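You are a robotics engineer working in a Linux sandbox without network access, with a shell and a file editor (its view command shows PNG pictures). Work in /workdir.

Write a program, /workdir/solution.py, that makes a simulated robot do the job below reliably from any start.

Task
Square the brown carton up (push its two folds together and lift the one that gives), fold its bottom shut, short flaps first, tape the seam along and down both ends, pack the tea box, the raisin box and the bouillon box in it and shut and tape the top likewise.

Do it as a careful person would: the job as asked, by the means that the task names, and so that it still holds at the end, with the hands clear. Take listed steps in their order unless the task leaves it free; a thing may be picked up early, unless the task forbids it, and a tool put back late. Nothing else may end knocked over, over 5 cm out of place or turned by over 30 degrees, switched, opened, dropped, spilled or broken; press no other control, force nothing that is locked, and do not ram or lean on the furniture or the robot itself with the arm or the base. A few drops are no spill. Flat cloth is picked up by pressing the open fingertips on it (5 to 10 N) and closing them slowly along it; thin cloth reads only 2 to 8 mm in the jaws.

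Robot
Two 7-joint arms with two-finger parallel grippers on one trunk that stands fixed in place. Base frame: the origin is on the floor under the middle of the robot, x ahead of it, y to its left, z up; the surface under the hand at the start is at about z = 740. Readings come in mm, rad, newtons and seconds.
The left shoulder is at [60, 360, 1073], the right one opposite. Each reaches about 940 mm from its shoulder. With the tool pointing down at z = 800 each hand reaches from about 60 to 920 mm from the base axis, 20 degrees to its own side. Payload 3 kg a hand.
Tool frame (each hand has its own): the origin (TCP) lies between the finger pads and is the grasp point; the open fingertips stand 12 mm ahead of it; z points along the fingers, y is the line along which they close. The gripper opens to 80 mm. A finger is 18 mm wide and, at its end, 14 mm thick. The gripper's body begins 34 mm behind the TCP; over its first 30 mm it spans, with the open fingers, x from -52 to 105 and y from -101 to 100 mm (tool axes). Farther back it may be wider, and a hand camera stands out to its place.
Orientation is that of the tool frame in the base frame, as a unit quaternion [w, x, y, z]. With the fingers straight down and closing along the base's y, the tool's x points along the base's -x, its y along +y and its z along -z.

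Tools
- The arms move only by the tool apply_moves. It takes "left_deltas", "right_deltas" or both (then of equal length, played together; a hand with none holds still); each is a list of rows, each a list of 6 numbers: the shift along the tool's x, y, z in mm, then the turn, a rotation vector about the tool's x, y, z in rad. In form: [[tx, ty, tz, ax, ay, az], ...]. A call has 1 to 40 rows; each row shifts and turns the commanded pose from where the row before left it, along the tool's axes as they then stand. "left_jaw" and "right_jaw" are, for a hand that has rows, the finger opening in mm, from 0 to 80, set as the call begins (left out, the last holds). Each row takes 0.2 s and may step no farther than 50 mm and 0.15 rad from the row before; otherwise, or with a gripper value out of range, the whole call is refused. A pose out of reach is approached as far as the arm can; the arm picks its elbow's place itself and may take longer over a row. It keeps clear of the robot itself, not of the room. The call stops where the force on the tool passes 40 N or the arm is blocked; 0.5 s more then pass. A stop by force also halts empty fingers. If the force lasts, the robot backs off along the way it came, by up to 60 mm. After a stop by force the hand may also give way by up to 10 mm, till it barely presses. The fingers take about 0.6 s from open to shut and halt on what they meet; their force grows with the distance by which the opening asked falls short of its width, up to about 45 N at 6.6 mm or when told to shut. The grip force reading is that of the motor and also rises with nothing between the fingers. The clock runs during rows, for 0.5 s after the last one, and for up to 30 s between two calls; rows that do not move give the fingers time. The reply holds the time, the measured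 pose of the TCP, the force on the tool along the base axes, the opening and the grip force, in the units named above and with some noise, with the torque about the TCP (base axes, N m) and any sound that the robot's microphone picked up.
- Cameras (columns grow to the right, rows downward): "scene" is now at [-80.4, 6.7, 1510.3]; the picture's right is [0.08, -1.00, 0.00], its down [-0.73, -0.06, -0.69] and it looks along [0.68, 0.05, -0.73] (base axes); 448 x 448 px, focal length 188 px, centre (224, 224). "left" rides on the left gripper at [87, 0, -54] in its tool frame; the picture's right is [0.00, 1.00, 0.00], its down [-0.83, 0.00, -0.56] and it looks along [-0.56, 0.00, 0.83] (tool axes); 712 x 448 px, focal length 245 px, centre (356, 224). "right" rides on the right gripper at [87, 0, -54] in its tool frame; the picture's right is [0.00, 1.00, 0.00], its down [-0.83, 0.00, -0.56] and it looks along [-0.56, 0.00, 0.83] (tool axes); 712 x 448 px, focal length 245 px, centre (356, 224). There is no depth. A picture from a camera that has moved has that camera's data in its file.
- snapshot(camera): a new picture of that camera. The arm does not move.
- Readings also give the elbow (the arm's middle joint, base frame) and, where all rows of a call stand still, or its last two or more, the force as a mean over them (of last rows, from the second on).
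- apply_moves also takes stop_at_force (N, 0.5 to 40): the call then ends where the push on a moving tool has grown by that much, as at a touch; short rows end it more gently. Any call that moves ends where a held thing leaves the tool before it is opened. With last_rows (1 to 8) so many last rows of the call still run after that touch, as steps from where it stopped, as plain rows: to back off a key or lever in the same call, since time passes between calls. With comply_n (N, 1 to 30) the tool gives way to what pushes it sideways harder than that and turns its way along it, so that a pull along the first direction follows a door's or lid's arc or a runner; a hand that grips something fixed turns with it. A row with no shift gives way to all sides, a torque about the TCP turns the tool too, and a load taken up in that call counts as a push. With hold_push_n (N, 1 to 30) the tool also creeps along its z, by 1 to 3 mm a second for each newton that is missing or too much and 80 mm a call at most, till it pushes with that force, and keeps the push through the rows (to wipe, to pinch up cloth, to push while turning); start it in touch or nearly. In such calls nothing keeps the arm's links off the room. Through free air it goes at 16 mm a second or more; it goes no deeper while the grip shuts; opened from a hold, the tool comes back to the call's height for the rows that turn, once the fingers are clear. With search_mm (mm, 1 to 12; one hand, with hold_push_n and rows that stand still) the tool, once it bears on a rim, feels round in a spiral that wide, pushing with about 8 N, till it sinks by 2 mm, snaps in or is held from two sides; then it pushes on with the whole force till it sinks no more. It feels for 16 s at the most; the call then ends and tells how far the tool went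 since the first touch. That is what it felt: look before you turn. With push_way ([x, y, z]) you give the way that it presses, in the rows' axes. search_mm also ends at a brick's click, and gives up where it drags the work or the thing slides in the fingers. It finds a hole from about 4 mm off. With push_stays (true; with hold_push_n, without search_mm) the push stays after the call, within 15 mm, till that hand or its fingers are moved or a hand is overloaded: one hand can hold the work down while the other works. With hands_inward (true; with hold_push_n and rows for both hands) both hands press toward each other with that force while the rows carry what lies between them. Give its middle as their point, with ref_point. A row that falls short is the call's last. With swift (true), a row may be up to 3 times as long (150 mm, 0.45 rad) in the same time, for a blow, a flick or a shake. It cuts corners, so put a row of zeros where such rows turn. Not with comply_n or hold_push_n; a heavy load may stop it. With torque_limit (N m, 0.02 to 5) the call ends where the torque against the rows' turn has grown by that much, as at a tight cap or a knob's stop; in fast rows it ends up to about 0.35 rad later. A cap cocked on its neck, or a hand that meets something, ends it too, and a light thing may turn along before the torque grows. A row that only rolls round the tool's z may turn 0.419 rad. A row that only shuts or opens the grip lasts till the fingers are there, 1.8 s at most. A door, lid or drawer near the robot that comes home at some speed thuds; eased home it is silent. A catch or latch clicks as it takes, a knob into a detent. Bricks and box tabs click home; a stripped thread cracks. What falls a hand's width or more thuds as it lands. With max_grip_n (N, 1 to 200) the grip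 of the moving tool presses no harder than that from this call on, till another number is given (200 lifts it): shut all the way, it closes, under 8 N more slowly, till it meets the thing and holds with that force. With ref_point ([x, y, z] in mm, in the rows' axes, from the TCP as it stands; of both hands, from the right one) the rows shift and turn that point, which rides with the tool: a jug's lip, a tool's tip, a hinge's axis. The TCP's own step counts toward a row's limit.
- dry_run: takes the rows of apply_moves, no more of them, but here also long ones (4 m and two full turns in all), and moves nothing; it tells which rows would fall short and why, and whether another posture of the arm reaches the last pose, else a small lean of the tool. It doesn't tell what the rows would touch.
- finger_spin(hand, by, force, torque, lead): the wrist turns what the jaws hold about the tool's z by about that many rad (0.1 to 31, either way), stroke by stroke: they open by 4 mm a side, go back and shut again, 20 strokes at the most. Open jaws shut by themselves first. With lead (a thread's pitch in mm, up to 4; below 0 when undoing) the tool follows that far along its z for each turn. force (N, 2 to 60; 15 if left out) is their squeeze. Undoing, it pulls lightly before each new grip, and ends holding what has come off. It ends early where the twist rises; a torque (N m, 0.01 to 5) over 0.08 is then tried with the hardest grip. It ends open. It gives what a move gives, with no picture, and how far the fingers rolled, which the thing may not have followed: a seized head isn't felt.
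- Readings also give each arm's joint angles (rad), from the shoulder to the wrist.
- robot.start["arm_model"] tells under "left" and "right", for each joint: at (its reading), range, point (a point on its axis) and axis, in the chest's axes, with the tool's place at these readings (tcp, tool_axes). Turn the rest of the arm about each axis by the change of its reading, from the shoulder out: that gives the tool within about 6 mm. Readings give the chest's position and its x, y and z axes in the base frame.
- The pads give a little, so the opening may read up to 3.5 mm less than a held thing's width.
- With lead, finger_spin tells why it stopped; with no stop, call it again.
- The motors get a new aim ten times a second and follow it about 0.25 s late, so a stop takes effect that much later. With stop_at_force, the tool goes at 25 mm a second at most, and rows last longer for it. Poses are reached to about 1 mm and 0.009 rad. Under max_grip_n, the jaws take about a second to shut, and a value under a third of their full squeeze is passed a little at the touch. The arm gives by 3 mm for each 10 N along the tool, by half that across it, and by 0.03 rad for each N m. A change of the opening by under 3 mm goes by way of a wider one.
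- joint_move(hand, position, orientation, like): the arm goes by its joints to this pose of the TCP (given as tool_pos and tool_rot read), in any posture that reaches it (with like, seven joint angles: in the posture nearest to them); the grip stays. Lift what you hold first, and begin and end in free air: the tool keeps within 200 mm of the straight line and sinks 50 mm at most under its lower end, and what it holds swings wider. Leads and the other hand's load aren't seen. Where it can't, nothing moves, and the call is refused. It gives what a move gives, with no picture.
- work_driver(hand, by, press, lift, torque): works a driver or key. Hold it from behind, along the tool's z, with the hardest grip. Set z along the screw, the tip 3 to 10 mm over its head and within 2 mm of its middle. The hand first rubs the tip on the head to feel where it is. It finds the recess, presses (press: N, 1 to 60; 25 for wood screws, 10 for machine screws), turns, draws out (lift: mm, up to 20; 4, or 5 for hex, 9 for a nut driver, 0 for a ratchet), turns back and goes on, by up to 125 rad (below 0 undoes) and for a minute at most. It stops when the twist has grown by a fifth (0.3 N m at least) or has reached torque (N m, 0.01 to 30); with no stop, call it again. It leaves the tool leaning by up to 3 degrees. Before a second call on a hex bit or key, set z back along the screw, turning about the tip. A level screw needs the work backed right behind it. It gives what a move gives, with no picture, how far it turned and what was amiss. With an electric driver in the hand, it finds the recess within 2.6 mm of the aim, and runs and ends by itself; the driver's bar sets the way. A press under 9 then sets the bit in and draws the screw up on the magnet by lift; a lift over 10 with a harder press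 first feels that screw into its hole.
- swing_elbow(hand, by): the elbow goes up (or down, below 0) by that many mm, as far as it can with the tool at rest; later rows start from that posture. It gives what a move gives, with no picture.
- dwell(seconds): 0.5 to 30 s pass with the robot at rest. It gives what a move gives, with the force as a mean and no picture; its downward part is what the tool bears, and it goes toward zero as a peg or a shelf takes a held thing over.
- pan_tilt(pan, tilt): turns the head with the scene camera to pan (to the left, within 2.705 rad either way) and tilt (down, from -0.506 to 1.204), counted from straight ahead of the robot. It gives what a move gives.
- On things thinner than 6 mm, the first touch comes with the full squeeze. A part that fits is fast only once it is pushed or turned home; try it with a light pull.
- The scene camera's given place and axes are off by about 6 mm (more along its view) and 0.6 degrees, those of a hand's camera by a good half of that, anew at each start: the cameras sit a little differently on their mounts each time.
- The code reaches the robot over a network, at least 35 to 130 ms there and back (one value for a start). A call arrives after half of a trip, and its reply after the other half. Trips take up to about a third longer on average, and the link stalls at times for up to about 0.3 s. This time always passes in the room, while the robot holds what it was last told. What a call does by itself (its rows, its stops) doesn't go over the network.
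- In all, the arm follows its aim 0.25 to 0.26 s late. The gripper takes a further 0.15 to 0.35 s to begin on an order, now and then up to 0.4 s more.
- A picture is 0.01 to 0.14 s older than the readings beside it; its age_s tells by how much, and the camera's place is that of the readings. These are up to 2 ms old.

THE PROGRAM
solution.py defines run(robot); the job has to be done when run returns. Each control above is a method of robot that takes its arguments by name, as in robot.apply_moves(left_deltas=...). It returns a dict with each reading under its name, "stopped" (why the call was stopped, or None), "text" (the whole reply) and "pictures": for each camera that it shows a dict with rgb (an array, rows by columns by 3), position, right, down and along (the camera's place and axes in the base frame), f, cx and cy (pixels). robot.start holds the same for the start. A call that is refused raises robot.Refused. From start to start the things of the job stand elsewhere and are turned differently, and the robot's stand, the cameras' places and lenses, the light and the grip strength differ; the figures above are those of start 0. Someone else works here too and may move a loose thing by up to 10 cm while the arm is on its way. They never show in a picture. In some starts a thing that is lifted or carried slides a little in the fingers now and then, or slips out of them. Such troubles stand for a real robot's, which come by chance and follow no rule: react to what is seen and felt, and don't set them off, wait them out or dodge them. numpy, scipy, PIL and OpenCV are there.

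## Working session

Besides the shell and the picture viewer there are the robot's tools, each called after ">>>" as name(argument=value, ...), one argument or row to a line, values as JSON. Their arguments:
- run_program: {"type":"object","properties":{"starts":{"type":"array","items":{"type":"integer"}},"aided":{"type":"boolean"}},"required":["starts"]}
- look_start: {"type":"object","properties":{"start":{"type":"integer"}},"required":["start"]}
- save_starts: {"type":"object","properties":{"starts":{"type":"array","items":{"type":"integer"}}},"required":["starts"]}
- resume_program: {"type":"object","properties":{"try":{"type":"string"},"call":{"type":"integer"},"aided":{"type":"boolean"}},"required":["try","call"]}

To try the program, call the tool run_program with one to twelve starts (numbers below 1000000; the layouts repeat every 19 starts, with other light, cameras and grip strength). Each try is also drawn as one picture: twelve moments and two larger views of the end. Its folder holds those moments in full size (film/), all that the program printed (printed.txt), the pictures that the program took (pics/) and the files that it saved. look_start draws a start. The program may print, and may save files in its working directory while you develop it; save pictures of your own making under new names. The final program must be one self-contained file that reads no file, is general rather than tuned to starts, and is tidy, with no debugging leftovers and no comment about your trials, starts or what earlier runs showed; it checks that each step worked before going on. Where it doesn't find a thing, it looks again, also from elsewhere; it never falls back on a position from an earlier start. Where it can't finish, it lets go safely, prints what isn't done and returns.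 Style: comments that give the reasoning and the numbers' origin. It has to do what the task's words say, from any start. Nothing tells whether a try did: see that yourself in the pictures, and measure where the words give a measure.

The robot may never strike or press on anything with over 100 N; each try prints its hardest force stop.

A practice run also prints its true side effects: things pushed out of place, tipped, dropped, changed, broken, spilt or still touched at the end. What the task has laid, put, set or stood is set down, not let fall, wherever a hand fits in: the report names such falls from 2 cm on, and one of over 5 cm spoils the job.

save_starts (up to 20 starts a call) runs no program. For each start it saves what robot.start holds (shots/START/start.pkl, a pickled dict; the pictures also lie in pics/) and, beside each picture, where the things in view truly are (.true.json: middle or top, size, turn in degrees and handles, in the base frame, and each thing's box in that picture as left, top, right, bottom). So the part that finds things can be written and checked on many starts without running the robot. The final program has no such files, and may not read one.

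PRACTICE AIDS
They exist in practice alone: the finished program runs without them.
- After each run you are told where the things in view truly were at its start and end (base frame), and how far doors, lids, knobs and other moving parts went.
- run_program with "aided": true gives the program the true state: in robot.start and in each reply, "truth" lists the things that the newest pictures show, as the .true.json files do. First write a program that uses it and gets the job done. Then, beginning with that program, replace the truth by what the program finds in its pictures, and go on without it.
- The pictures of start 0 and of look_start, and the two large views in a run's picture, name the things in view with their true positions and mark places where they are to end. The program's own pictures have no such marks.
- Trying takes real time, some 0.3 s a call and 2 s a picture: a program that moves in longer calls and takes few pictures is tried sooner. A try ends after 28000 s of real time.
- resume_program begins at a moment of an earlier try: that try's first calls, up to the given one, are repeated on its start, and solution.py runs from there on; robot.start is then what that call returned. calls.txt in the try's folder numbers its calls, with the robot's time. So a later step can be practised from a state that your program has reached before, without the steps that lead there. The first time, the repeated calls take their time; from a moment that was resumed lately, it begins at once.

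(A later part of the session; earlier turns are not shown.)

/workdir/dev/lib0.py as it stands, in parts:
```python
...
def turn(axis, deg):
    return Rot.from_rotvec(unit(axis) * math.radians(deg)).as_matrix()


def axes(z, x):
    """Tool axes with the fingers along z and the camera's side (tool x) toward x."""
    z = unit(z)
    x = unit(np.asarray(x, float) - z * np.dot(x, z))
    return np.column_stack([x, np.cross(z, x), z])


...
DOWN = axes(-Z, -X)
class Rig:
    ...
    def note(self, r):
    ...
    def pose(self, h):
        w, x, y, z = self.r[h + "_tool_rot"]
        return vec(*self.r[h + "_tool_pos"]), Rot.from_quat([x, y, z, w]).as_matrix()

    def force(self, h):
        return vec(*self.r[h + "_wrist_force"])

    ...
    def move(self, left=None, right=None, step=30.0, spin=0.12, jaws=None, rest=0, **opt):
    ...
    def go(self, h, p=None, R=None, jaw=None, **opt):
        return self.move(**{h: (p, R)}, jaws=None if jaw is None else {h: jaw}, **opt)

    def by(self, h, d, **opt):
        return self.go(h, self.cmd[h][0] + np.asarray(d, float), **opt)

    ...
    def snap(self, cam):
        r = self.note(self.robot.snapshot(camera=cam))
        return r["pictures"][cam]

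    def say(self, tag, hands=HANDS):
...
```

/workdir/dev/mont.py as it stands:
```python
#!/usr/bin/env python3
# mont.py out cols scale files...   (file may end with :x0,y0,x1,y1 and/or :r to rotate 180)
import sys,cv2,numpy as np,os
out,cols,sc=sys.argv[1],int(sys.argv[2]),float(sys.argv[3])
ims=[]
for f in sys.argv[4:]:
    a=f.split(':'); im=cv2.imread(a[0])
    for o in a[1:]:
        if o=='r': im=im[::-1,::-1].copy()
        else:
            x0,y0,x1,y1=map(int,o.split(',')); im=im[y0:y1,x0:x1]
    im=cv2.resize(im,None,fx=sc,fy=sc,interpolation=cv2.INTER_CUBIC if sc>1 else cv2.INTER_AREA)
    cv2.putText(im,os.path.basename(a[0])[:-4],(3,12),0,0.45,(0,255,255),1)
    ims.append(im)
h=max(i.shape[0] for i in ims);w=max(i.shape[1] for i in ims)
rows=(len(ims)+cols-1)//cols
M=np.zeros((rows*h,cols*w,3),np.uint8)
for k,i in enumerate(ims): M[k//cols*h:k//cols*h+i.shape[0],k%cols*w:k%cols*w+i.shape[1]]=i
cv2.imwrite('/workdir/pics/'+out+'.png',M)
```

```bash
cd /workdir; cat > dev/tools.py <<'E'
import json,cv2,numpy as np
def load(f):
    f=f[:-4] if f.endswith('.png') else f
    c=json.load(open(f+'.json')); c['rgb']=cv2.imread(f+'.png')[:,:,::-1].copy(); return c
def proj(c,P):
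    d=np.asarray(P,float)-c['position']; z=d@np.array(c['along'])
    return np.stack([c['cx']+c['f']*(d@np.array(c['right']))/z, c['cy']+c['f']*(d@np.array(c['down']))/z],-1)
def ray(c,u,v):
    d=np.array(c['along'])+(u-c['cx'])/c['f']*np.array(c['right'])+(v-c['cy'])/c['f']*np.array(c['down']); return d/np.linalg.norm(d)
def ortho(c,o,ex,ey,xr,yr,s,grid=10):
    xs=np.arange(xr[0],xr[1],1/s); ys=np.arange(yr[1],yr[0],-1/s)
    P=np.array(o,float)+xs[None,:,None]*np.array(ex,float)+ys[:,None,None]*np.array(ey,float)
    uv=proj(c,P).astype(np.float32)-0.5
    im=cv2.remap(c['rgb'][:,:,::-1].copy(),uv[...,0],uv[...,1],cv2.INTER_CUBIC)
    if grid:
        for x in range(int(np.ceil(xr[0]/grid))*grid,int(xr[1]),grid):
            cv2.putText(im,str(x),(int((x-xr[0])*s)-8,10),0,0.35,(0,255,255),1)
            for y in range(int(np.ceil(yr[0]/grid))*grid,int(yr[1]),grid):
                cv2.circle(im,(int((x-xr[0])*s),int((yr[1]-y)*s)),1,(255,255,0),-1)
        for y in range(int(np.ceil(yr[0]/grid))*grid,int(yr[1]),grid):
            cv2.putText(im,str(y),(0,int((yr[1]-y)*s)+4),0,0.35,(0,255,255),1)
    return im
E
cd dev; ls ../runs/004_start13/pics; python3 -c "
from tools import *
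a=np.radians(10); ex=[np.cos(a),np.sin(a),0]; ey=[-np.sin(a),np.cos(a),0]
d='../runs/004_start13/pics/'
A=ortho(load(d+'004_right'),[754,-466,793],ex,ey,(-180,180),(-80,80),4,20)
B=ortho(load(d+'006_right'),[754,-466,793],ex,ey,(80,170),(-60,30),8)
C=ortho(load(d+'008_right'),[754,-466,793],ex,ey,(80,170),(-60,30),8)
cv2.imwrite('../pics/m.png',np.vstack([A,np.hstack([B,C])]))
for n in ['004','006','008','010']:
    p=np.array(load(d+n+'_right')['position'])-[754,-466,793]; print(p@ex,p@ey,p[2])
"
```

```text
000_left.json
000_left.png
000_right.json
000_right.png
000_scene.json
000_scene.png
005_right.json
005_right.png
007_right.json
007_right.png
010_right.json
010_right.png
012_right.json
012_right.png
015_right.json
015_right.png
017_right.json
017_right.png
019_right.json
019_right.png
022_right.json
022_right.pngTraceback (most recent call last):
  File "<string>", line 5, in <module>
    A=ortho(load(d+'004_right'),[754,-466,793],ex,ey,(-180,180),(-80,80),4,20)
            ~~~~^^^^^^^^^^^^^^^
  File "/workdir/dev/tools.py", line 4, in load
    c=json.load(open(f+'.json')); c['rgb']=cv2.imread(f+'.png')[:,:,::-1].copy(); return c
                ~~~~^^^^^^^^^^^
FileNotFoundError: [Errno 2] No such file or directory: '../runs/004_start13/pics/004_right.json'
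```

View /workdir/pics/m.png

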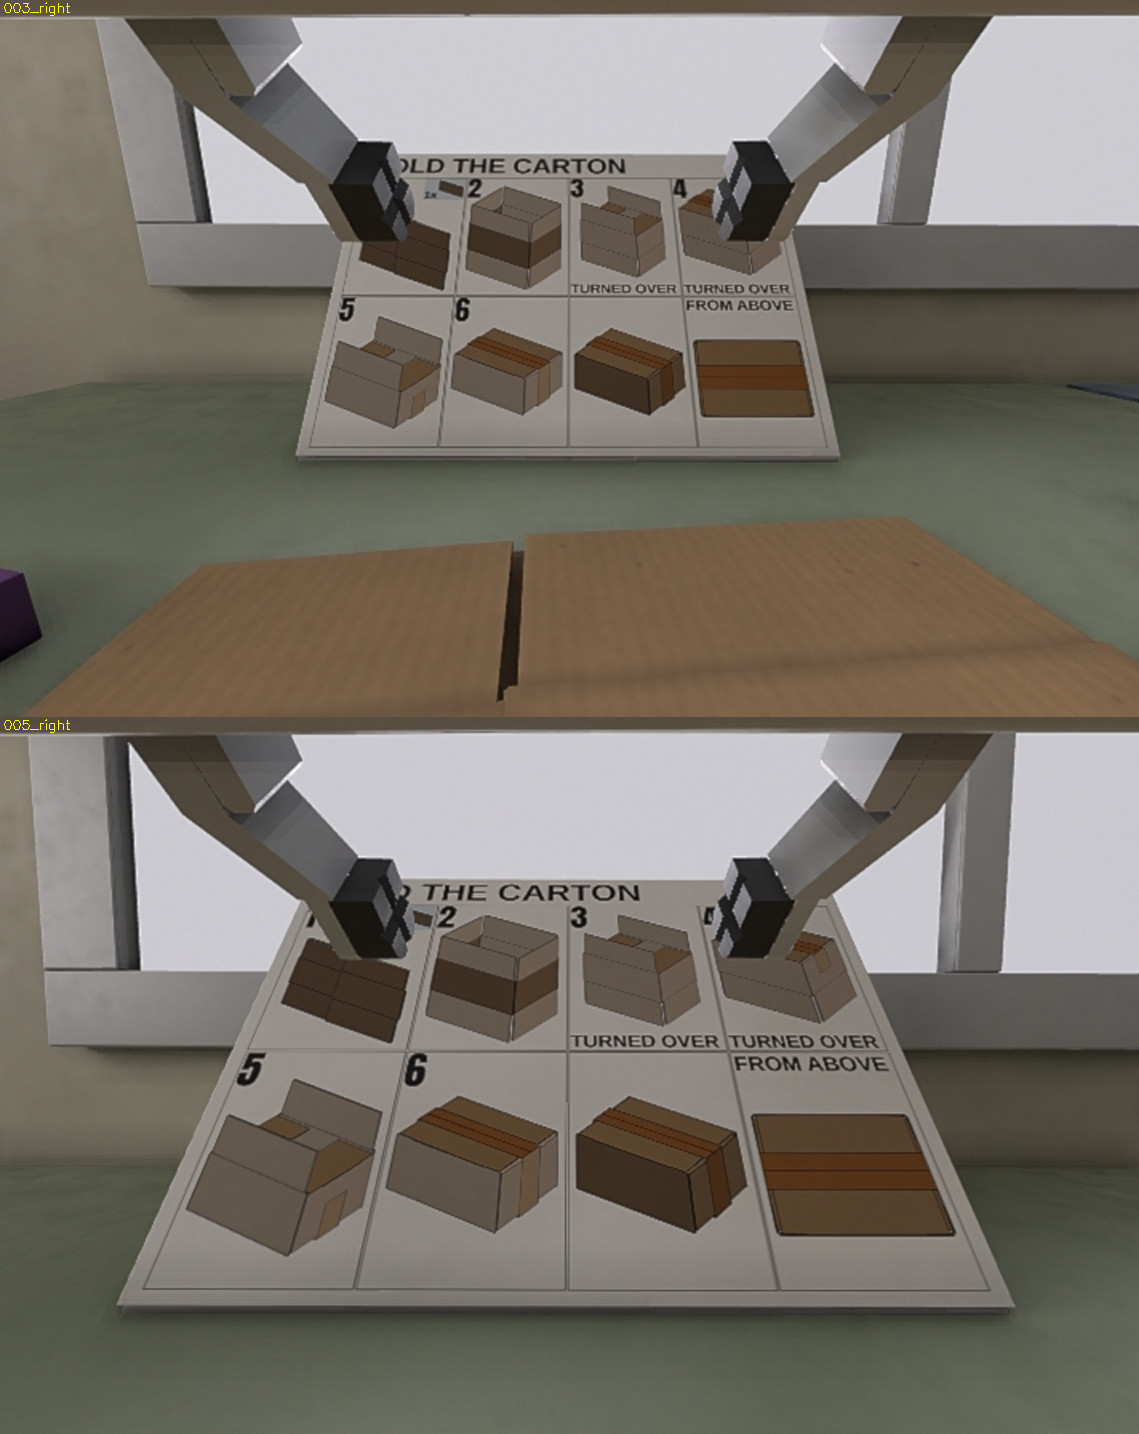

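```bash
cd /workdir/dev; rm ../pics/m.png; python3 -c "
from tools import *
a=np.radians(10); ex=[np.cos(a),np.sin(a),0]; ey=[-np.sin(a),np.cos(a),0]
d='../runs/004_start13/pics/'
A=ortho(load(d+'005_right'),[754,-466,793],ex,ey,(-180,180),(-80,80),4,20)
B=ortho(load(d+'012_right'),[754,-466,793],ex,ey,(80,170),(-60,30),8)
C=ortho(load(d+'010_right'),[754,-466,793],ex,ey,(80,170),(-60,30),8)
cv2.imwrite('../pics/m.png',np.vstack([A,np.hstack([B,C])]))
for n in ['005','012','010']:
    p=np.array(load(d+n+'_right')['position'])-[754,-466,793]; print(p@ex,p@ey,p[2])
"; ./mont.py m2 2 1 ../runs/004_start13/pics/01[57]_right.png
```

```text
24.927773685416387 -8.355602856087778 227.29999999999995
140.21331065600296 -23.707963111225293 165.79999999999995
138.85765275085149 -22.758125417616363 126.5
```

View /workdir/pics/m.png

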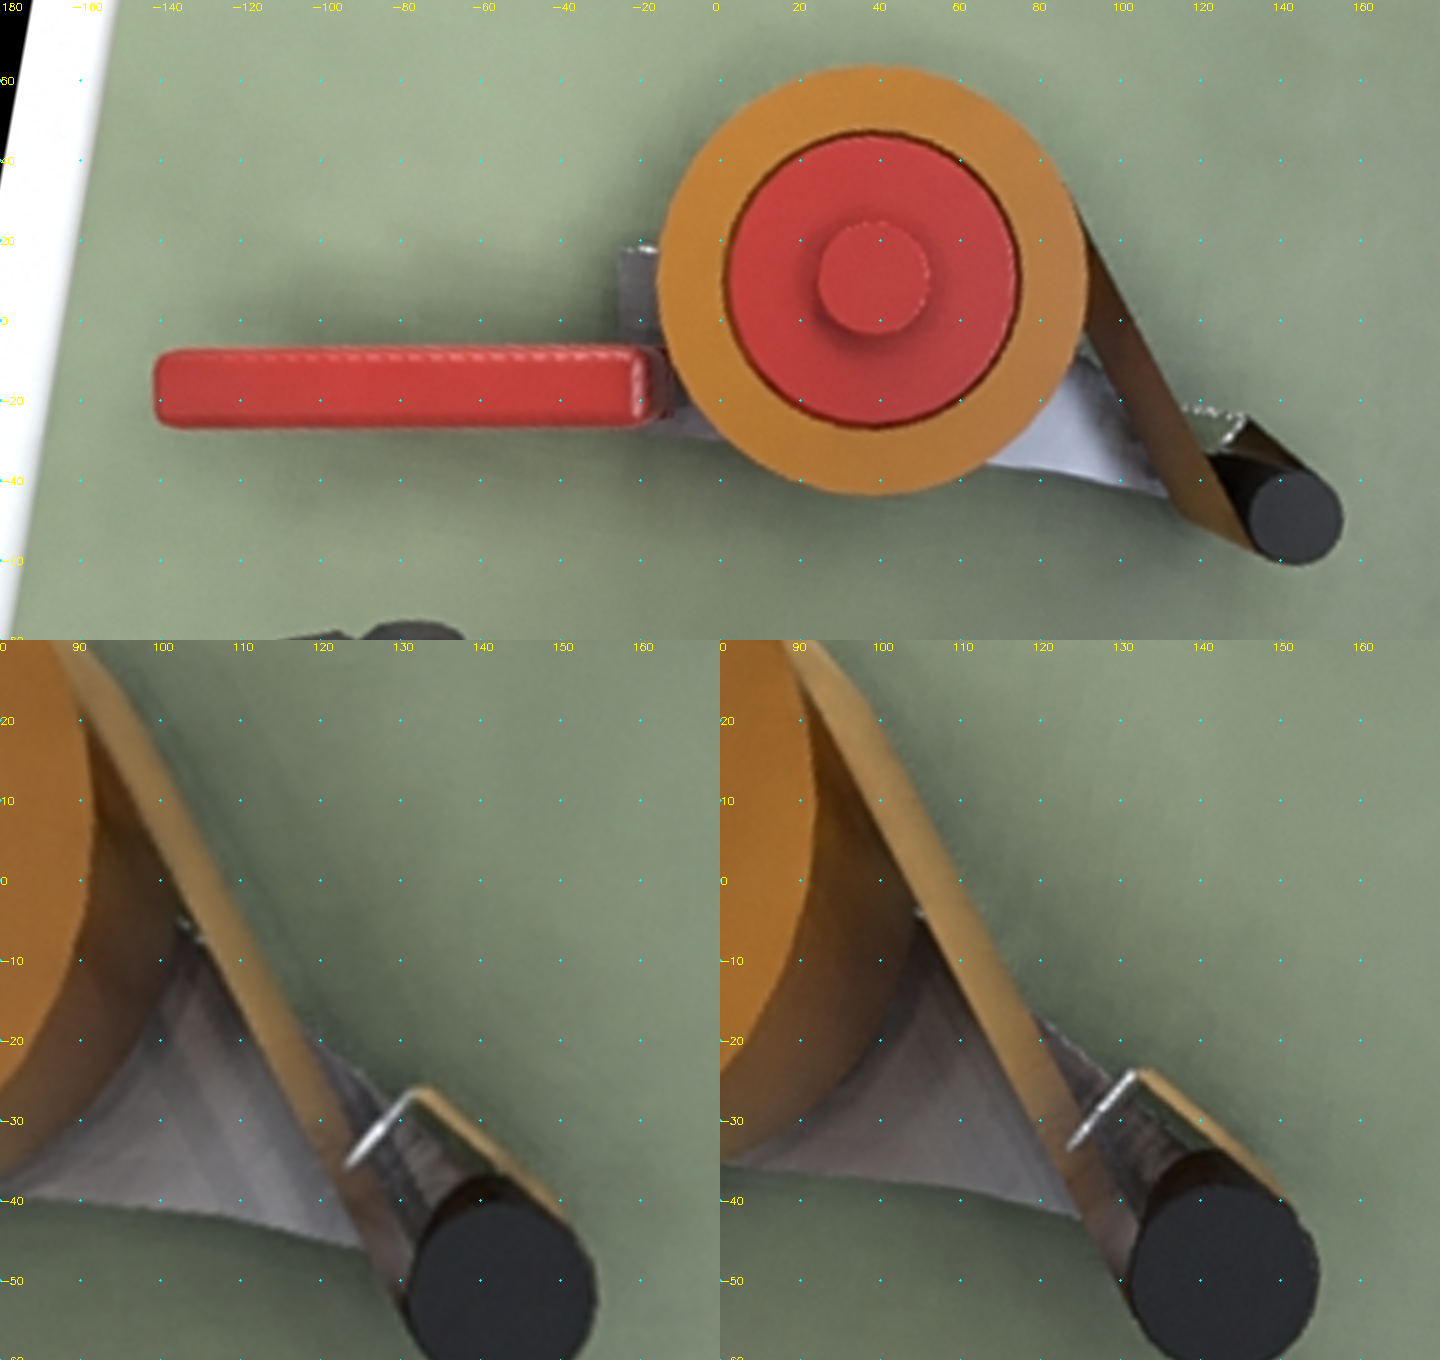

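View /workdir/pics/m2.png

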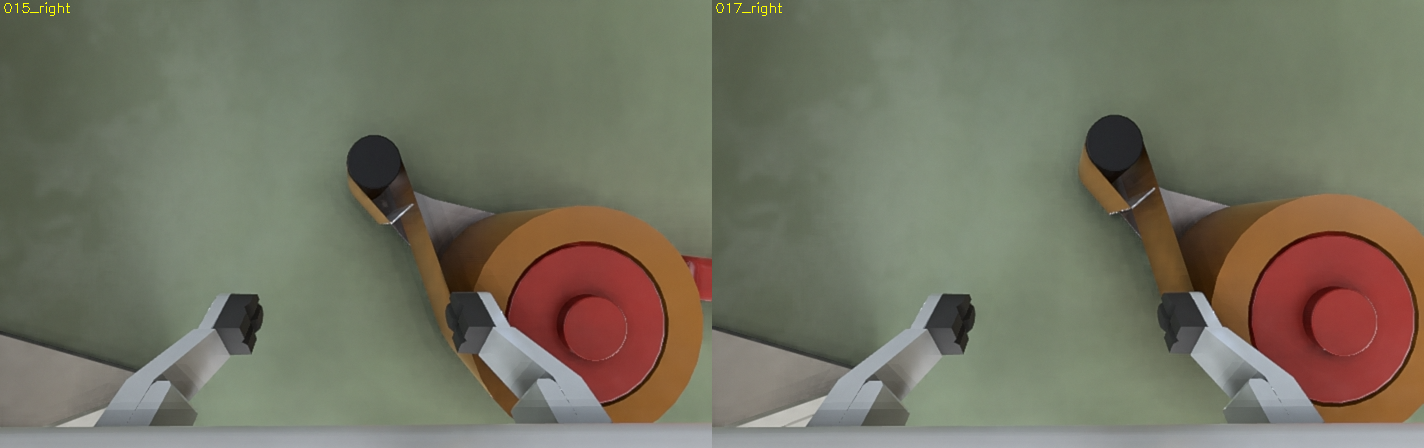

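```bash
cd /workdir/dev && cat > e3.py <<'E'

def run(robot):
    g = Rig(robot)
    h='left'
    g.go('right',[600,-100,950],axes([0,0.56,-0.83],Y))
    g.go(h,[600,200,930],axes(-Z,X*-1),jaw=0); g.snap('right')
    g.go(h,[600,200,930],axes(-Z,-Y),jaw=80,rest=3); g.snap('right')
    g.go('right',[600,-300,1000],DOWN)
    def probe(tag,R,z0):
        g.go(h,[640,400,z0+40],R); g.go(h,[640,400,z0],R)
        r=g.go(h,[640,400,740],R,stop_at_force=4,step=4)
        print(tag, g.pose(h)[0][2]-740, g.force(h), g.r['left_moment'], g.pose(h)[1][2].round(3).tolist())
        if tag=='x0': print(r['text'])
        g.by(h,[0,0,60])
    g.go(h,[640,400,900])
    B=axes(-Z,-X)
    for a in (0,15,30,40,50,60,70,80,90):
        probe(f'x{a}',turn(Y,-a)@turn(Z,180)@B,770+a*0.6)
    g.go(h,[640,400,900],axes(-Z,-Y))
    for a in (10,20,30,45,60):
        probe(f'y{a}',turn(Y,-a)@axes(-Z,-Y),780+a*1.1)
    for a in (10,20,30,45,60):
        probe(f'cam{a}',turn(Y,-a)@B,780+a*1.1)
E
cat lib0.py e3.py > ../solution.py
```

```text
(no output)
```

>>> run_program(
  starts=[6],
)

```text
start 6: the program ran to its end; ended at 149 s after 84 calls; force stops 0; side effects: none; picture: runs/005_start6/film.png
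truly, at the start (base frame, mm): brown carton middle [665.0, -10.0, 742.0], turned -94.0 degrees; tea box middle [907.0, 113.0, 760.0], turned -10.0 degrees; brown carton inside top [620.0, -6.0, 818.0], turned -94.0 degrees; raisin box middle [873.0, 258.0, 755.0], turned 142.0 degrees; bouillon box middle [665.0, 231.0, 756.0], turned 61.0 degrees; brown carton back wall middle [653.0, -159.0, 751.0], turned to 178.0 degrees (shut 90.0, open 0.0); brown carton back bottom flap middle [565.0, -152.0, 751.0], turned to 0.0 degrees (shut 90.0, open 0.0); brown carton back top flap middle [742.0, -166.0, 751.0], turned to 0.0 degrees (shut 90.0, open 0.0); brown carton front bottom flap middle [576.0, -3.0, 742.0], turned to 0.0 degrees (shut 90.0, open 0.0); brown carton left wall middle [667.0, 20.0, 748.0], turned to 2.0 degrees (shut 90.0, open 0.0); brown carton left bottom flap middle [582.0, 27.0, 748.0], turned to 0.0 degrees (shut 90.0, open 0.0); brown carton front top flap middle [753.0, -17.0, 742.0], turned to 0.0 degrees (shut 90.0, open 0.0); brown carton left top flap middle [752.0, 14.0, 748.0], turned to 0.0 degrees (shut 90.0, open 0.0); red tape gun middle [775.0, -449.0, 769.0], turned 34.0 degrees
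truly, at the end (base frame, mm): brown carton middle [665.0, -10.0, 742.0], turned -94.0 degrees; tea box middle [907.0, 113.0, 760.0], turned -10.0 degrees; brown carton inside top [620.0, -6.0, 818.0], turned -94.0 degrees; raisin box middle [873.0, 258.0, 755.0], turned 142.0 degrees; bouillon box middle [665.0, 231.0, 756.0], turned 61.0 degrees; brown carton right wall middle [651.0, -189.0, 744.0], turned to 2.0 degrees (shut 90.0, open 0.0); brown carton right bottom flap middle [566.0, -183.0, 744.0], turned to -0.0 degrees (shut 90.0, open 0.0); brown carton back wall middle [653.0, -159.0, 751.0], turned to 178.0 degrees (shut 90.0, open 0.0); brown carton back bottom flap middle [565.0, -152.0, 751.0], turned to 0.0 degrees (shut 90.0, open 0.0); brown carton back top flap middle [742.0, -166.0, 751.0], turned to 0.0 degrees (shut 90.0, open 0.0); red tape gun middle [775.0, -449.0, 769.0], turned 34.0 degrees; brown carton front bottom flap middle [576.0, -3.0, 742.0], turned to 0.0 degrees (shut 90.0, open 0.0); brown carton left bottom flap middle [582.0, 27.0, 748.0], turned to 0.0 degrees (shut 90.0, open 0.0); brown carton left wall middle [667.0, 20.0, 748.0], turned to 2.0 degrees (shut 90.0, open 0.0); brown carton front top flap middle [753.0, -17.0, 742.0], turned to 0.0 degrees (shut 90.0, open 0.0); brown carton left top flap middle [752.0, 14.0, 748.0], turned to 0.0 degrees (shut 90.0, open 0.0)
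truly, parts that move: brown carton back wall turns from 90 (shut) to 0 (open) degrees: 178 at the start, 178 to 178 on the way, 178 at the end; brown carton back bottom flap turns from 90 (shut) to 0 (open) degrees: 0 at the start, 0 to 0 on the way, 0 at the end; brown carton back top flap turns from 90 (shut) to 0 (open) degrees: 0 at the start, 0 to 0 on the way, 0 at the end; brown carton front bottom flap turns from 90 (shut) to 0 (open) degrees: 0 at the start, 0 to 0 on the way, 0 at the end; brown carton left wall turns from 90 (shut) to 0 (open) degrees: 2 at the start, 2 to 2 on the way, 2 at the end; brown carton left bottom flap turns from 90 (shut) to 0 (open) degrees: 0 at the start, 0 to 0 on the way, 0 at the end; brown carton front top flap turns from 90 (shut) to 0 (open) degrees: 0 at the start, 0 to 0 on the way, 0 at the end; brown carton left top flap turns from 90 (shut) to 0 (open) degrees: 0 at the start, 0 to 0 on the way, 0 at the end
x0 12.600000000000023 [ 1.   0.2 -0.9] [0.03, -0.03, 0.01] [0.004, -0.002, -1.0]
time: 22.2
left_tool_pos: [641.4, 398.8, 752.6]
left_tool_rot: [-0.001, 0.993, -0.114, 0.002]
left_wrist_force: [1.0, 0.2, -0.9]
left_moment: [0.03, -0.03, 0.01]
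left_width: 80.2
left_finger_force: 0.0
left_joint angles: [1.073, 1.435, -1.246, 1.939, 1.559, 1.216, 2.072]
left_elbow: [280.7, 117.1, 1089.9]
right_tool_pos: [599.7, -300.7, 999.2]
right_tool_rot: [-0.001, 0.002, 1.0, 0.0]
right_wrist_force: [0.7, 0.8, 0.6]
right_moment: [-0.03, 0.01, 0.0]
right_width: 80.4
right_finger_force: 0.1
right_joint angles: [0.112, 0.07, -0.002, 2.178, 0.0, 0.895, 0.112]
right_elbow: [163.0, -348.0, 1380.8]
left joints allow a turn about the tool's z of: [5.76, 0.0]
chest position: [0.1, -0.1, 1073.0]
chest axes: [[1.0, 0.0, 0.0], [0.0, 1.0, 0.0], [0.0, 0.0, 1.0]]
head pan, tilt: [0.161, 0.918]
stopped in row 8 (left hand): the force on the tool changed by as much as was asked; the commanded pose now lies on the row's line, as far along as the tool got
x15 12.700000000000045 [0.  0.  0.6] [-0.02, 0.02, 0.0] [0.02, -0.002, -1.0]
x30 15.0 [-0.8 -0.1 -0.2] [-0.02, 0.01, -0.01] [0.502, 0.0, -0.865]
x40 15.200000000000045 [ 0.1 -0.1  0.5] [-0.02, 0.01, 0.01] [0.643, -0.001, -0.766]
x50 14.799999999999955 [-1.8 -0.6  0.9] [0.06, 0.01, 0.1] [0.765, 0.001, -0.644]
x60 91.0 [-0.1 -0.1  0.3] [-0.02, -0.01, -0.02] [0.857, 0.006, -0.515]
x70 194.70000000000005 [-0.4  0.  -0.1] [0.01, 0.01, 0.0] [0.931, 0.006, -0.366]
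x80 274.79999999999995 [-0.1 -0.4  0.3] [0.03, 0.01, 0.0] [0.972, 0.012, -0.233]
x90 362.4000000000001 [-0.4  0.1  0. ] [-0.02, -0.01, 0.05] [0.997, 0.011, -0.076]
y10 362.5 [-0.3  0.   0.1] [-0.03, 0.0, 0.0] [0.011, -0.095, -0.995]
y20 362.70000000000005 [-0.2 -0.2  0.1] [-0.01, 0.03, 0.01] [0.016, -0.271, -0.962]
y30 363.70000000000005 [ 0.3  0.4 -0.5] [0.05, -0.01, 0.04] [0.012, -0.435, -0.901]
y45 362.20000000000005 [0.1 1.1 0. ] [0.01, -0.03, -0.01] [0.015, -0.649, -0.761]
y60 362.0999999999999 [ 0.5 -0.2  0.3] [0.01, 0.05, 0.02] [0.01, -0.825, -0.565]
cam10 361.29999999999995 [ 0.7 -0.2  0.2] [0.01, 0.0, 0.0] [-0.1, -0.014, -0.995]
cam20 362.4000000000001 [ 0.9 -0.1 -0.1] [0.03, -0.02, 0.02] [-0.272, -0.012, -0.962]
cam30 363.4000000000001 [ 0.5  0.3 -0.2] [0.0, -0.01, 0.0] [-0.43, -0.014, -0.903]
cam45 360.5999999999999 [ 0.3 -1.   0.3] [0.0, 0.03, 0.01] [-0.651, -0.011, -0.759]
cam60 360.9000000000001 [-0.2  1.1  0. ] [-0.03, 0.01, -0.02] [-0.825, -0.01, -0.565]
```

```bash
cd /workdir; d=$(ls -d runs/* | tail -1); head -c 1300 $d/printed.txt; dev/mont.py m 2 1.3 $(ls $d/pics/*_right.png | tail -2 | sed 's/$/:r/')
```

```text
x0 12.600000000000023 [ 1.   0.2 -0.9] [0.03, -0.03, 0.01] [0.004, -0.002, -1.0]
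time: 22.2
left_tool_pos: [641.4, 398.8, 752.6]
left_tool_rot: [-0.001, 0.993, -0.114, 0.002]
left_wrist_force: [1.0, 0.2, -0.9]
left_moment: [0.03, -0.03, 0.01]
left_width: 80.2
left_finger_force: 0.0
left_joint angles: [1.073, 1.435, -1.246, 1.939, 1.559, 1.216, 2.072]
left_elbow: [280.7, 117.1, 1089.9]
right_tool_pos: [599.7, -300.7, 999.2]
right_tool_rot: [-0.001, 0.002, 1.0, 0.0]
right_wrist_force: [0.7, 0.8, 0.6]
right_moment: [-0.03, 0.01, 0.0]
right_width: 80.4
right_finger_force: 0.1
right_joint angles: [0.112, 0.07, -0.002, 2.178, 0.0, 0.895, 0.112]
right_elbow: [163.0, -348.0, 1380.8]
left joints allow a turn about the tool's z of: [5.76, 0.0]
chest position: [0.1, -0.1, 1073.0]
chest axes: [[1.0, 0.0, 0.0], [0.0, 1.0, 0.0], [0.0, 0.0, 1.0]]
head pan, tilt: [0.161, 0.918]
stopped in row 8 (left hand): the force on the tool changed by as much as was asked; the commanded pose now lies on the row's line, as far along as the tool got
x15 12.700000000000045 [0.  0.  0.6] [-0.02, 0.02, 0.0] [0.02, -0.002, -1.0]
x30 15.0 [-0.8 -0.1 -0.2] [-0.02, 0.01, -0.01] [0.502, 0.0, -0.865]
x40 15.200000000000045 [ 0.1 -0.1  0.5] [-0.02, 0.01, 0.01] [0.643, -0.001, -0.766]
x50 14.799999999999955 [-1.8 -0.6  
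```

View /workdir/pics/m.png

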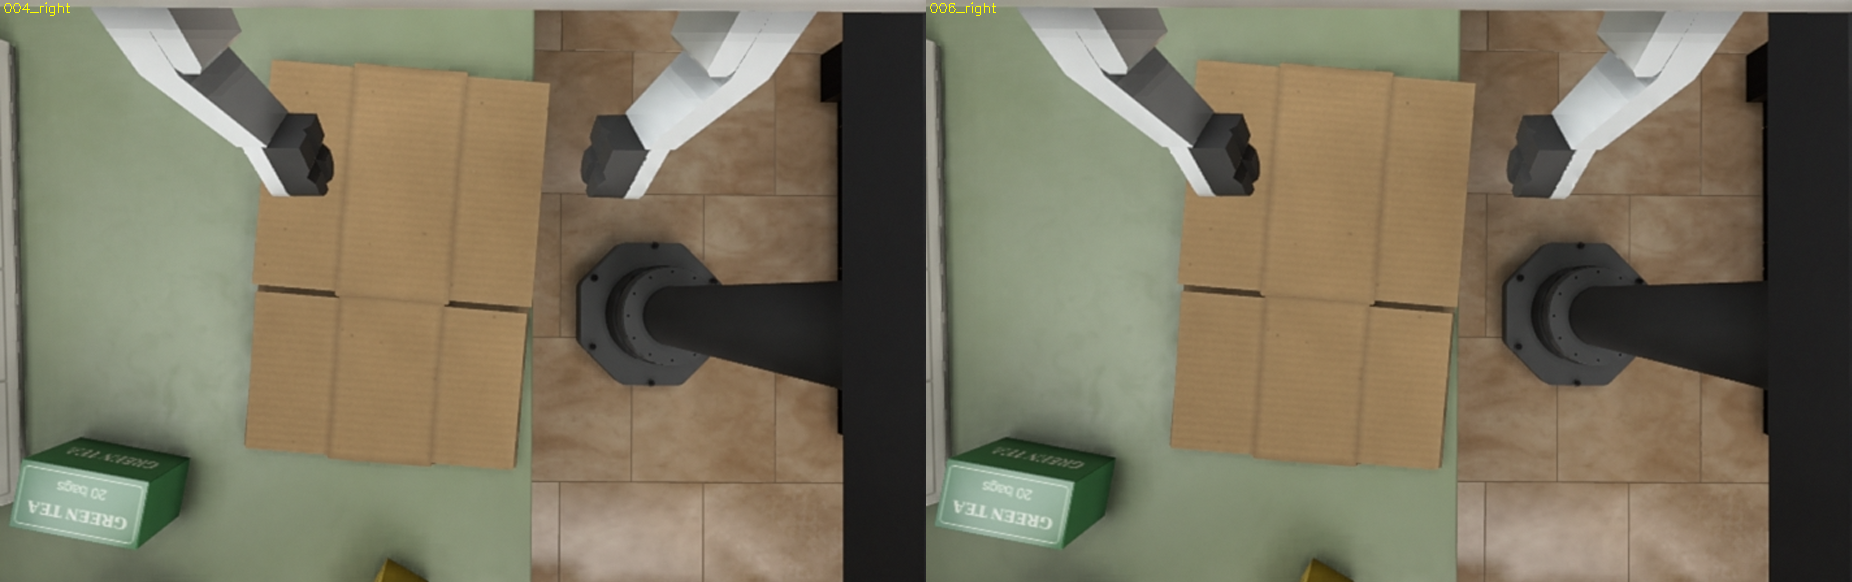

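```bash
cd /workdir/dev && cat > dbg.py <<'E'


def tr(g, tag=""):
    T = g.truth
    s = f"   T {tag}: "
    for k, e in T.items():
        old = "" if e["t"] == g.r["time"] else "?"
        if "now" in e:
            s += "".join(w[0] for w in k.split()[2:]).upper().replace("BF", "b").replace("TF", "t") + f"={e['now']:.0f}{old} "
    for k in ("brown carton", "brown carton inside", "red tape gun"):
        if k in T:
            e = T[k]
            s += f"| {k.split()[-1]}{'' if e['t'] == g.r['time'] else '?'} {[int(v) for v in e.get('centre', e.get('top'))]} y{e.get('yaw')} t{e.get('tilt')} "
    print(s)
E
cat > e4.py <<'E'

def run(robot):
    g = Rig(robot)
    RL=axes(-Z,Y); RR=axes([0,0.5,-0.866],Y)
    g.move(left=([720,90,850],RL),right=([720,-340,850],RR),jaws={'left':60,'right':60})
    g.move(left=([720,85,754],RL),right=([720,-330,757],RR),step=15)
    g.snap('right'); g.snap('left')
    g.go('left',[720,70,753.5]); g.say('l'); tr(g)
    g.go('right',[720,-300,756.5],stop_at_force=5,step=2); g.say('touch'); tr(g)
    p0=g.cmd['right'][0].copy()
    for a in (4,8,12,16,20,30,40):
        t=math.radians(a)
        g.go('right',p0+[0,150*(1-math.cos(t))+2,150*(math.sin(t)-math.sin(math.radians(2)))],step=4); g.say(f'a{a}'); tr(g)
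    g.snap('right'); g.snap('left'); g.snap('scene'); tr(g)
    g.by('right',[0,-30,0],step=3); g.say('back'); tr(g)
    g.note(robot.dwell(seconds=5)); tr(g)
    g.snap('scene'); tr(g)
E
cat lib0.py dbg.py e4.py > ../solution.py
```

```text
(no output)
```

>>> run_program(
  starts=[13],
  aided=true,
)

```text
start 13: the program ran to its end; ended at 30 s after 19 calls; force stops 0; side effects: none; picture: runs/006_start13/film.png
truly, at the start (base frame, mm): brown carton middle [720.0, -45.0, 742.0], turned -90.0 degrees; tea box middle [642.0, 246.0, 760.0], turned -97.0 degrees; brown carton inside top [675.0, -45.0, 818.0], turned -90.0 degrees; raisin box middle [784.0, 206.0, 755.0], turned -105.0 degrees; bouillon box middle [813.0, 333.0, 756.0], turned -7.0 degrees; brown carton back bottom flap middle [631.0, -195.0, 751.0], turned to 0.0 degrees (shut 90.0, open 0.0); brown carton back wall middle [720.0, -195.0, 751.0], turned to 178.0 degrees (shut 90.0, open 0.0); brown carton front bottom flap middle [631.0, -45.0, 742.0], turned to 0.0 degrees (shut 90.0, open 0.0); brown carton left bottom flap middle [635.0, -15.0, 748.0], turned to 0.0 degrees (shut 90.0, open 0.0); brown carton left wall middle [720.0, -15.0, 748.0], turned to 2.0 degrees (shut 90.0, open 0.0); brown carton back top flap middle [809.0, -195.0, 751.0], turned to 0.0 degrees (shut 90.0, open 0.0); brown carton front top flap middle [809.0, -45.0, 742.0], turned to 0.0 degrees (shut 90.0, open 0.0); brown carton left top flap middle [805.0, -15.0, 748.0], turned to 0.0 degrees (shut 90.0, open 0.0); red tape gun middle [754.0, -466.0, 769.0], turned 10.0 degrees
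truly, at the end (base frame, mm): brown carton middle [720.0, -41.0, 742.0], turned -90.0 degrees; tea box middle [642.0, 246.0, 760.0], turned -97.0 degrees; brown carton inside top [676.0, -41.0, 818.0], turned -90.0 degrees; raisin box middle [784.0, 206.0, 755.0], turned -105.0 degrees; bouillon box middle [813.0, 333.0, 756.0], turned -7.0 degrees; brown carton left wall middle [720.0, -11.0, 748.0], turned to 2.0 degrees (shut 90.0, open 0.0); brown carton left bottom flap middle [635.0, -11.0, 748.0], turned to 0.0 degrees (shut 90.0, open 0.0); brown carton left top flap middle [805.0, -11.0, 748.0], turned to 0.0 degrees (shut 90.0, open 0.0); brown carton front bottom flap middle [631.0, -41.0, 742.0], turned to 0.0 degrees (shut 90.0, open 0.0); brown carton front top flap middle [809.0, -41.0, 742.0], turned to 0.0 degrees (shut 90.0, open 0.0); brown carton back wall middle [720.0, -191.0, 751.0], turned to 178.0 degrees (shut 90.0, open 0.0); brown carton back bottom flap middle [631.0, -191.0, 751.0], turned to 0.0 degrees (shut 90.0, open 0.0); brown carton back top flap middle [809.0, -191.0, 751.0], turned to 0.0 degrees (shut 90.0, open 0.0); red tape gun middle [754.0, -466.0, 769.0], turned 10.0 degrees; leaflet middle [1079.0, -120.0, 873.0], turned -90.0 degrees
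truly, parts that move: brown carton back bottom flap turns from 90 (shut) to 0 (open) degrees: 0 at the start, 0 to 0 on the way, 0 at the end; brown carton back wall turns from 90 (shut) to 0 (open) degrees: 178 at the start, 178 to 178 on the way, 178 at the end; brown carton front bottom flap turns from 90 (shut) to 0 (open) degrees: 0 at the start, 0 to 0 on the way, 0 at the end; brown carton left bottom flap turns from 90 (shut) to 0 (open) degrees: 0 at the start, 0 to 0 on the way, 0 at the end; brown carton left wall turns from 90 (shut) to 0 (open) degrees: 2 at the start, 2 to 2 on the way, 2 at the end; brown carton back top flap turns from 90 (shut) to 0 (open) degrees: 0 at the start, 0 to 0 on the way, 0 at the end; brown carton front top flap turns from 90 (shut) to 0 (open) degrees: 0 at the start, 0 to 0 on the way, 0 at the end; brown carton left top flap turns from 90 (shut) to 0 (open) degrees: 0 at the start, 0 to 0 on the way, 0 at the end
0.3] a0.0 F[ 0.2 -0.1  0.4] w60.0
   T : Bb=0 BW=178 Fb=0 Lb=0 LW=2 Bt=0 Ft=0 Lt=0 | carton [720, -41, 742] y-90.0 t0 | inside [676, -41, 818] y-90.0 tNone | gun [754, -466, 769] y10.0 t0 
[14.2] a12: L p[719.2  72.9 755.2] e[-0.8  2.9  1.7] a0.3 F[0.5 0.7 0.7] w60.1 R p[ 719.2 -303.5  783.6] e[-0.2  0.5  1.4] a0.0 F[-0.3  0.4  0.3] w60.0
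   T : Bb=0 BW=178 Fb=0 Lb=0 LW=2 Bt=0 Ft=0 Lt=0 | carton [720, -41, 742] y-90.0 t0 | inside [676, -41, 818] y-90.0 tNone | gun [754, -466, 769] y10.0 t0 
[15.4] a16: L p[719.2  72.8 755.2] e[-0.8  2.8  1.7] a0.3 F[ 0.9 -0.4  0.1] w60.1 R p[ 719.7 -300.6  793. ] e[0.3 0.9 0.7] a0.0 F[ 0.2  0.2 -0.1] w60.0
   T : Bb=0 BW=178 Fb=0 Lb=0 LW=2 Bt=0 Ft=0 Lt=0 | carton [720, -41, 742] y-90.0 t0 | inside [676, -41, 818] y-90.0 tNone | gun [754, -466, 769] y10.0 t0 
[16.6] a20: L p[719.1  72.8 755.2] e[-0.9  2.8  1.7] a0.3 F[-0.4  0.4 -0.5] w60.1 R p[ 719.9 -297.4  801.9] e[ 0.5  0.9 -0.4] a0.0 F[ 0.2 -0.2  0.3] w60.0
   T : Bb=0 BW=178 Fb=0 Lb=0 LW=2 Bt=0 Ft=0 Lt=0 | carton [720, -41, 742] y-90.0 t0 | inside [676, -41, 818] y-90.0 tNone | gun [754, -466, 769] y10.0 t0 
[18.8] a30: L p[719.1  72.9 755.2] e[-0.9  2.9  1.7] a0.3 F[-0.7 -0.1  0. ] w60.1 R p[ 720.1 -286.   826.7] e[0.7 1.2 0.7] a0.0 F[-0.4  0.7  0.2] w60.0
   T : Bb=0 BW=178 Fb=0 Lb=0 LW=2 Bt=0 Ft=0 Lt=0 | carton [720, -41, 742] y-90.0 t0 | inside [676, -41, 818] y-90.0 tNone | gun [754, -466, 769] y10.0 t0 
[20.8] a40: L p[719.1  72.9 755.2] e[-0.9  2.9  1.7] a0.3 F[0.2 0.4 0.2] w60.1 R p[ 720.  -271.9  848.8] e[0.6 0.3 1.4] a0.0 F[-0.8 -0.1 -0.3] w60.0
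   T : Bb=0 BW=178 Fb=0 Lb=0 LW=2 Bt=0 Ft=0 Lt=0 | carton [720, -41, 742] y-90.0 t0 | inside [676, -41, 818] y-90.0 tNone | gun [754, -466, 769] y10.0 t0 
   T : Bb=0 BW=178 Fb=0 Lb=0 LW=2 Bt=0 Ft=0 Lt=0 | carton [720, -41, 742] y-90.0 t0 | inside [676, -41, 818] y-90.0 tNone | gun [754, -466, 769] y10.0 t0 
[23.8] back: L p[719.1  72.9 755.3] e[-0.9  2.9  1.8] a0.3 F[ 0.7  0.2 -0.1] w60.1 R p[ 719.2 -302.4  847.7] e[-0.2 -0.2  0.3] a0.0 F[ 0.2  1.  -0.8] w60.0
   T : Bb=0 BW=178 Fb=0 Lb=0 LW=2 Bt=0 Ft=0 Lt=0 | carton [720, -41, 742] y-90.0 t0 | inside [676, -41, 818] y-90.0 tNone | gun [754, -466, 769] y10.0 t0 
   T : Bb=0 BW=178 Fb=0 Lb=0 LW=2 Bt=0 Ft=0 Lt=0 | carton [720, -41, 742] y-90.0 t0 | inside [676, -41, 818] y-90.0 tNone | gun [754, -466, 769] y10.0 t0 
   T : Bb=0 BW=178 Fb=0 Lb=0 LW=2 Bt=0 Ft=0 Lt=0 | carton [720, -41, 742] y-90.0 t0 | inside [676, -41, 818] y-90.0 tNone | gun [754, -466, 769] y10.0 t0
```

```bash
cd /workdir; d=$(ls -d runs/* | tail -1); head -c 2300 $d/printed.txt; dev/mont.py m 2 1 $(ls $d/pics/*.png | tail -4)
```

```text
[7.0] l: L p[719.3  70.8 755.5] e[-0.7  0.8  2. ] a0.3 F[-0.1 -0.1  0.2] w60.1 R p[ 719.3 -331.1  756.6] e[-0.7 -1.1 -0.4] a0.2 F[-0.7 -1.3 -0.2] w60.0
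   T : Bb=0 BW=178 Fb=0 Lb=0 LW=2 Bt=0 Ft=0 Lt=0 | carton [720, -45, 742] y-90.0 t0 | inside [675, -45, 818] y-90.0 tNone | gun [754, -466, 769] y10.0 t0 
[10.6] touch: L p[719.2  72.9 755.3] e[-0.8  2.9  1.8] a0.4 F[-0.4  0.2 -1.3] w60.1 R p[ 719.4 -309.3  756.2] e[0. 0. 0.] a0.0 F[ 0.6 -0.5 -0.7] w60.0 STOP stopped in row 15 (right hand): the force on the tool changed by as much as was asked; the commanded pose now lies on the row's line, as far along as 
   T : Bb=0 BW=178 Fb=0 Lb=0 LW=2 Bt=0 Ft=0 Lt=0 | carton [720, -41, 742] y-90.0 t0 | inside [676, -41, 819] y-90.0 tNone | gun [754, -466, 769] y10.0 t0 
[11.7] a4: L p[719.1  72.7 755.3] e[-0.9  2.7  1.8] a0.3 F[0.4 0.3 0.6] w60.1 R p[ 720.  -306.5  761.6] e[0.6 0.4 0.2] a0.0 F[-0.2 -1.1  0.3] w60.0
   T : Bb=0 BW=178 Fb=0 Lb=0 LW=2 Bt=0 Ft=0 Lt=0 | carton [720, -41, 742] y-90.0 t0 | inside [676, -41, 818] y-90.0 tNone | gun [754, -466, 769] y10.0 t0 
[12.9] a8: L p[719.2  72.8 755.2] e[-0.8  2.8  1.7] a0.3 F[-0.4  0.1 -0.7] w60.1 R p[ 719.8 -306.   772.1] e[ 0.4 -0.2  0.3] a0.0 F[ 0.2 -0.1  0.4] w60.0
   T : Bb=0 BW=178 Fb=0 Lb=0 LW=2 Bt=0 Ft=0 Lt=0 | carton [720, -41, 742] y-90.0 t0 | inside [676, -41, 818] y-90.0 tNone | gun [754, -466, 769] y10.0 t0 
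[14.2] a12: L p[719.2  72.9 755.2] e[-0.8  2.9  1.7] a0.3 F[0.5 0.7 0.7] w60.1 R p[ 719.2 -303.5  783.6] e[-0.2  0.5  1.4] a0.0 F[-0.3  0.4  0.3] w60.0
   T : Bb=0 BW=178 Fb=0 Lb=0 LW=2 Bt=0 Ft=0 Lt=0 | carton [720, -41, 742] y-90.0 t0 | inside [676, -41, 818] y-90.0 tNone | gun [754, -466, 769] y10.0 t0 
[15.4] a16: L p[719.2  72.8 755.2] e[-0.8  2.8  1.7] a0.3 F[ 0.9 -0.4  0.1] w60.1 R p[ 719.7 -300.6  793. ] e[0.3 0.9 0.7] a0.0 F[ 0.2  0.2 -0.1] w60.0
   T : Bb=0 BW=178 Fb=0 Lb=0 LW=2 Bt=0 Ft=0 Lt=0 | carton [720, -41, 742] y-90.0 t0 | inside [676, -41, 818] y-90.0 tNone | gun [754, -466, 769] y10.0 t0 
[16.6] a20: L p[719.1  72.8 755.2] e[-0.9  2.8  1.7] a0.3 F[-0.4  0.4 -0.5] w60.1 R p[ 719.9 -297.4  801.9] e[ 0.5  0.9 -0.4] a0.0 F[ 0.2 -0.2  0.3] w60.0
   T : Bb=0 BW=178 Fb=0 Lb=0 LW=2 Bt=0 Ft=0 Lt=0 | carton [720, -41, 742] y-90.0 t0 | inside [676, -41, 818] y-90.0 tNone | gun [754, -466, 769] y10.0
```

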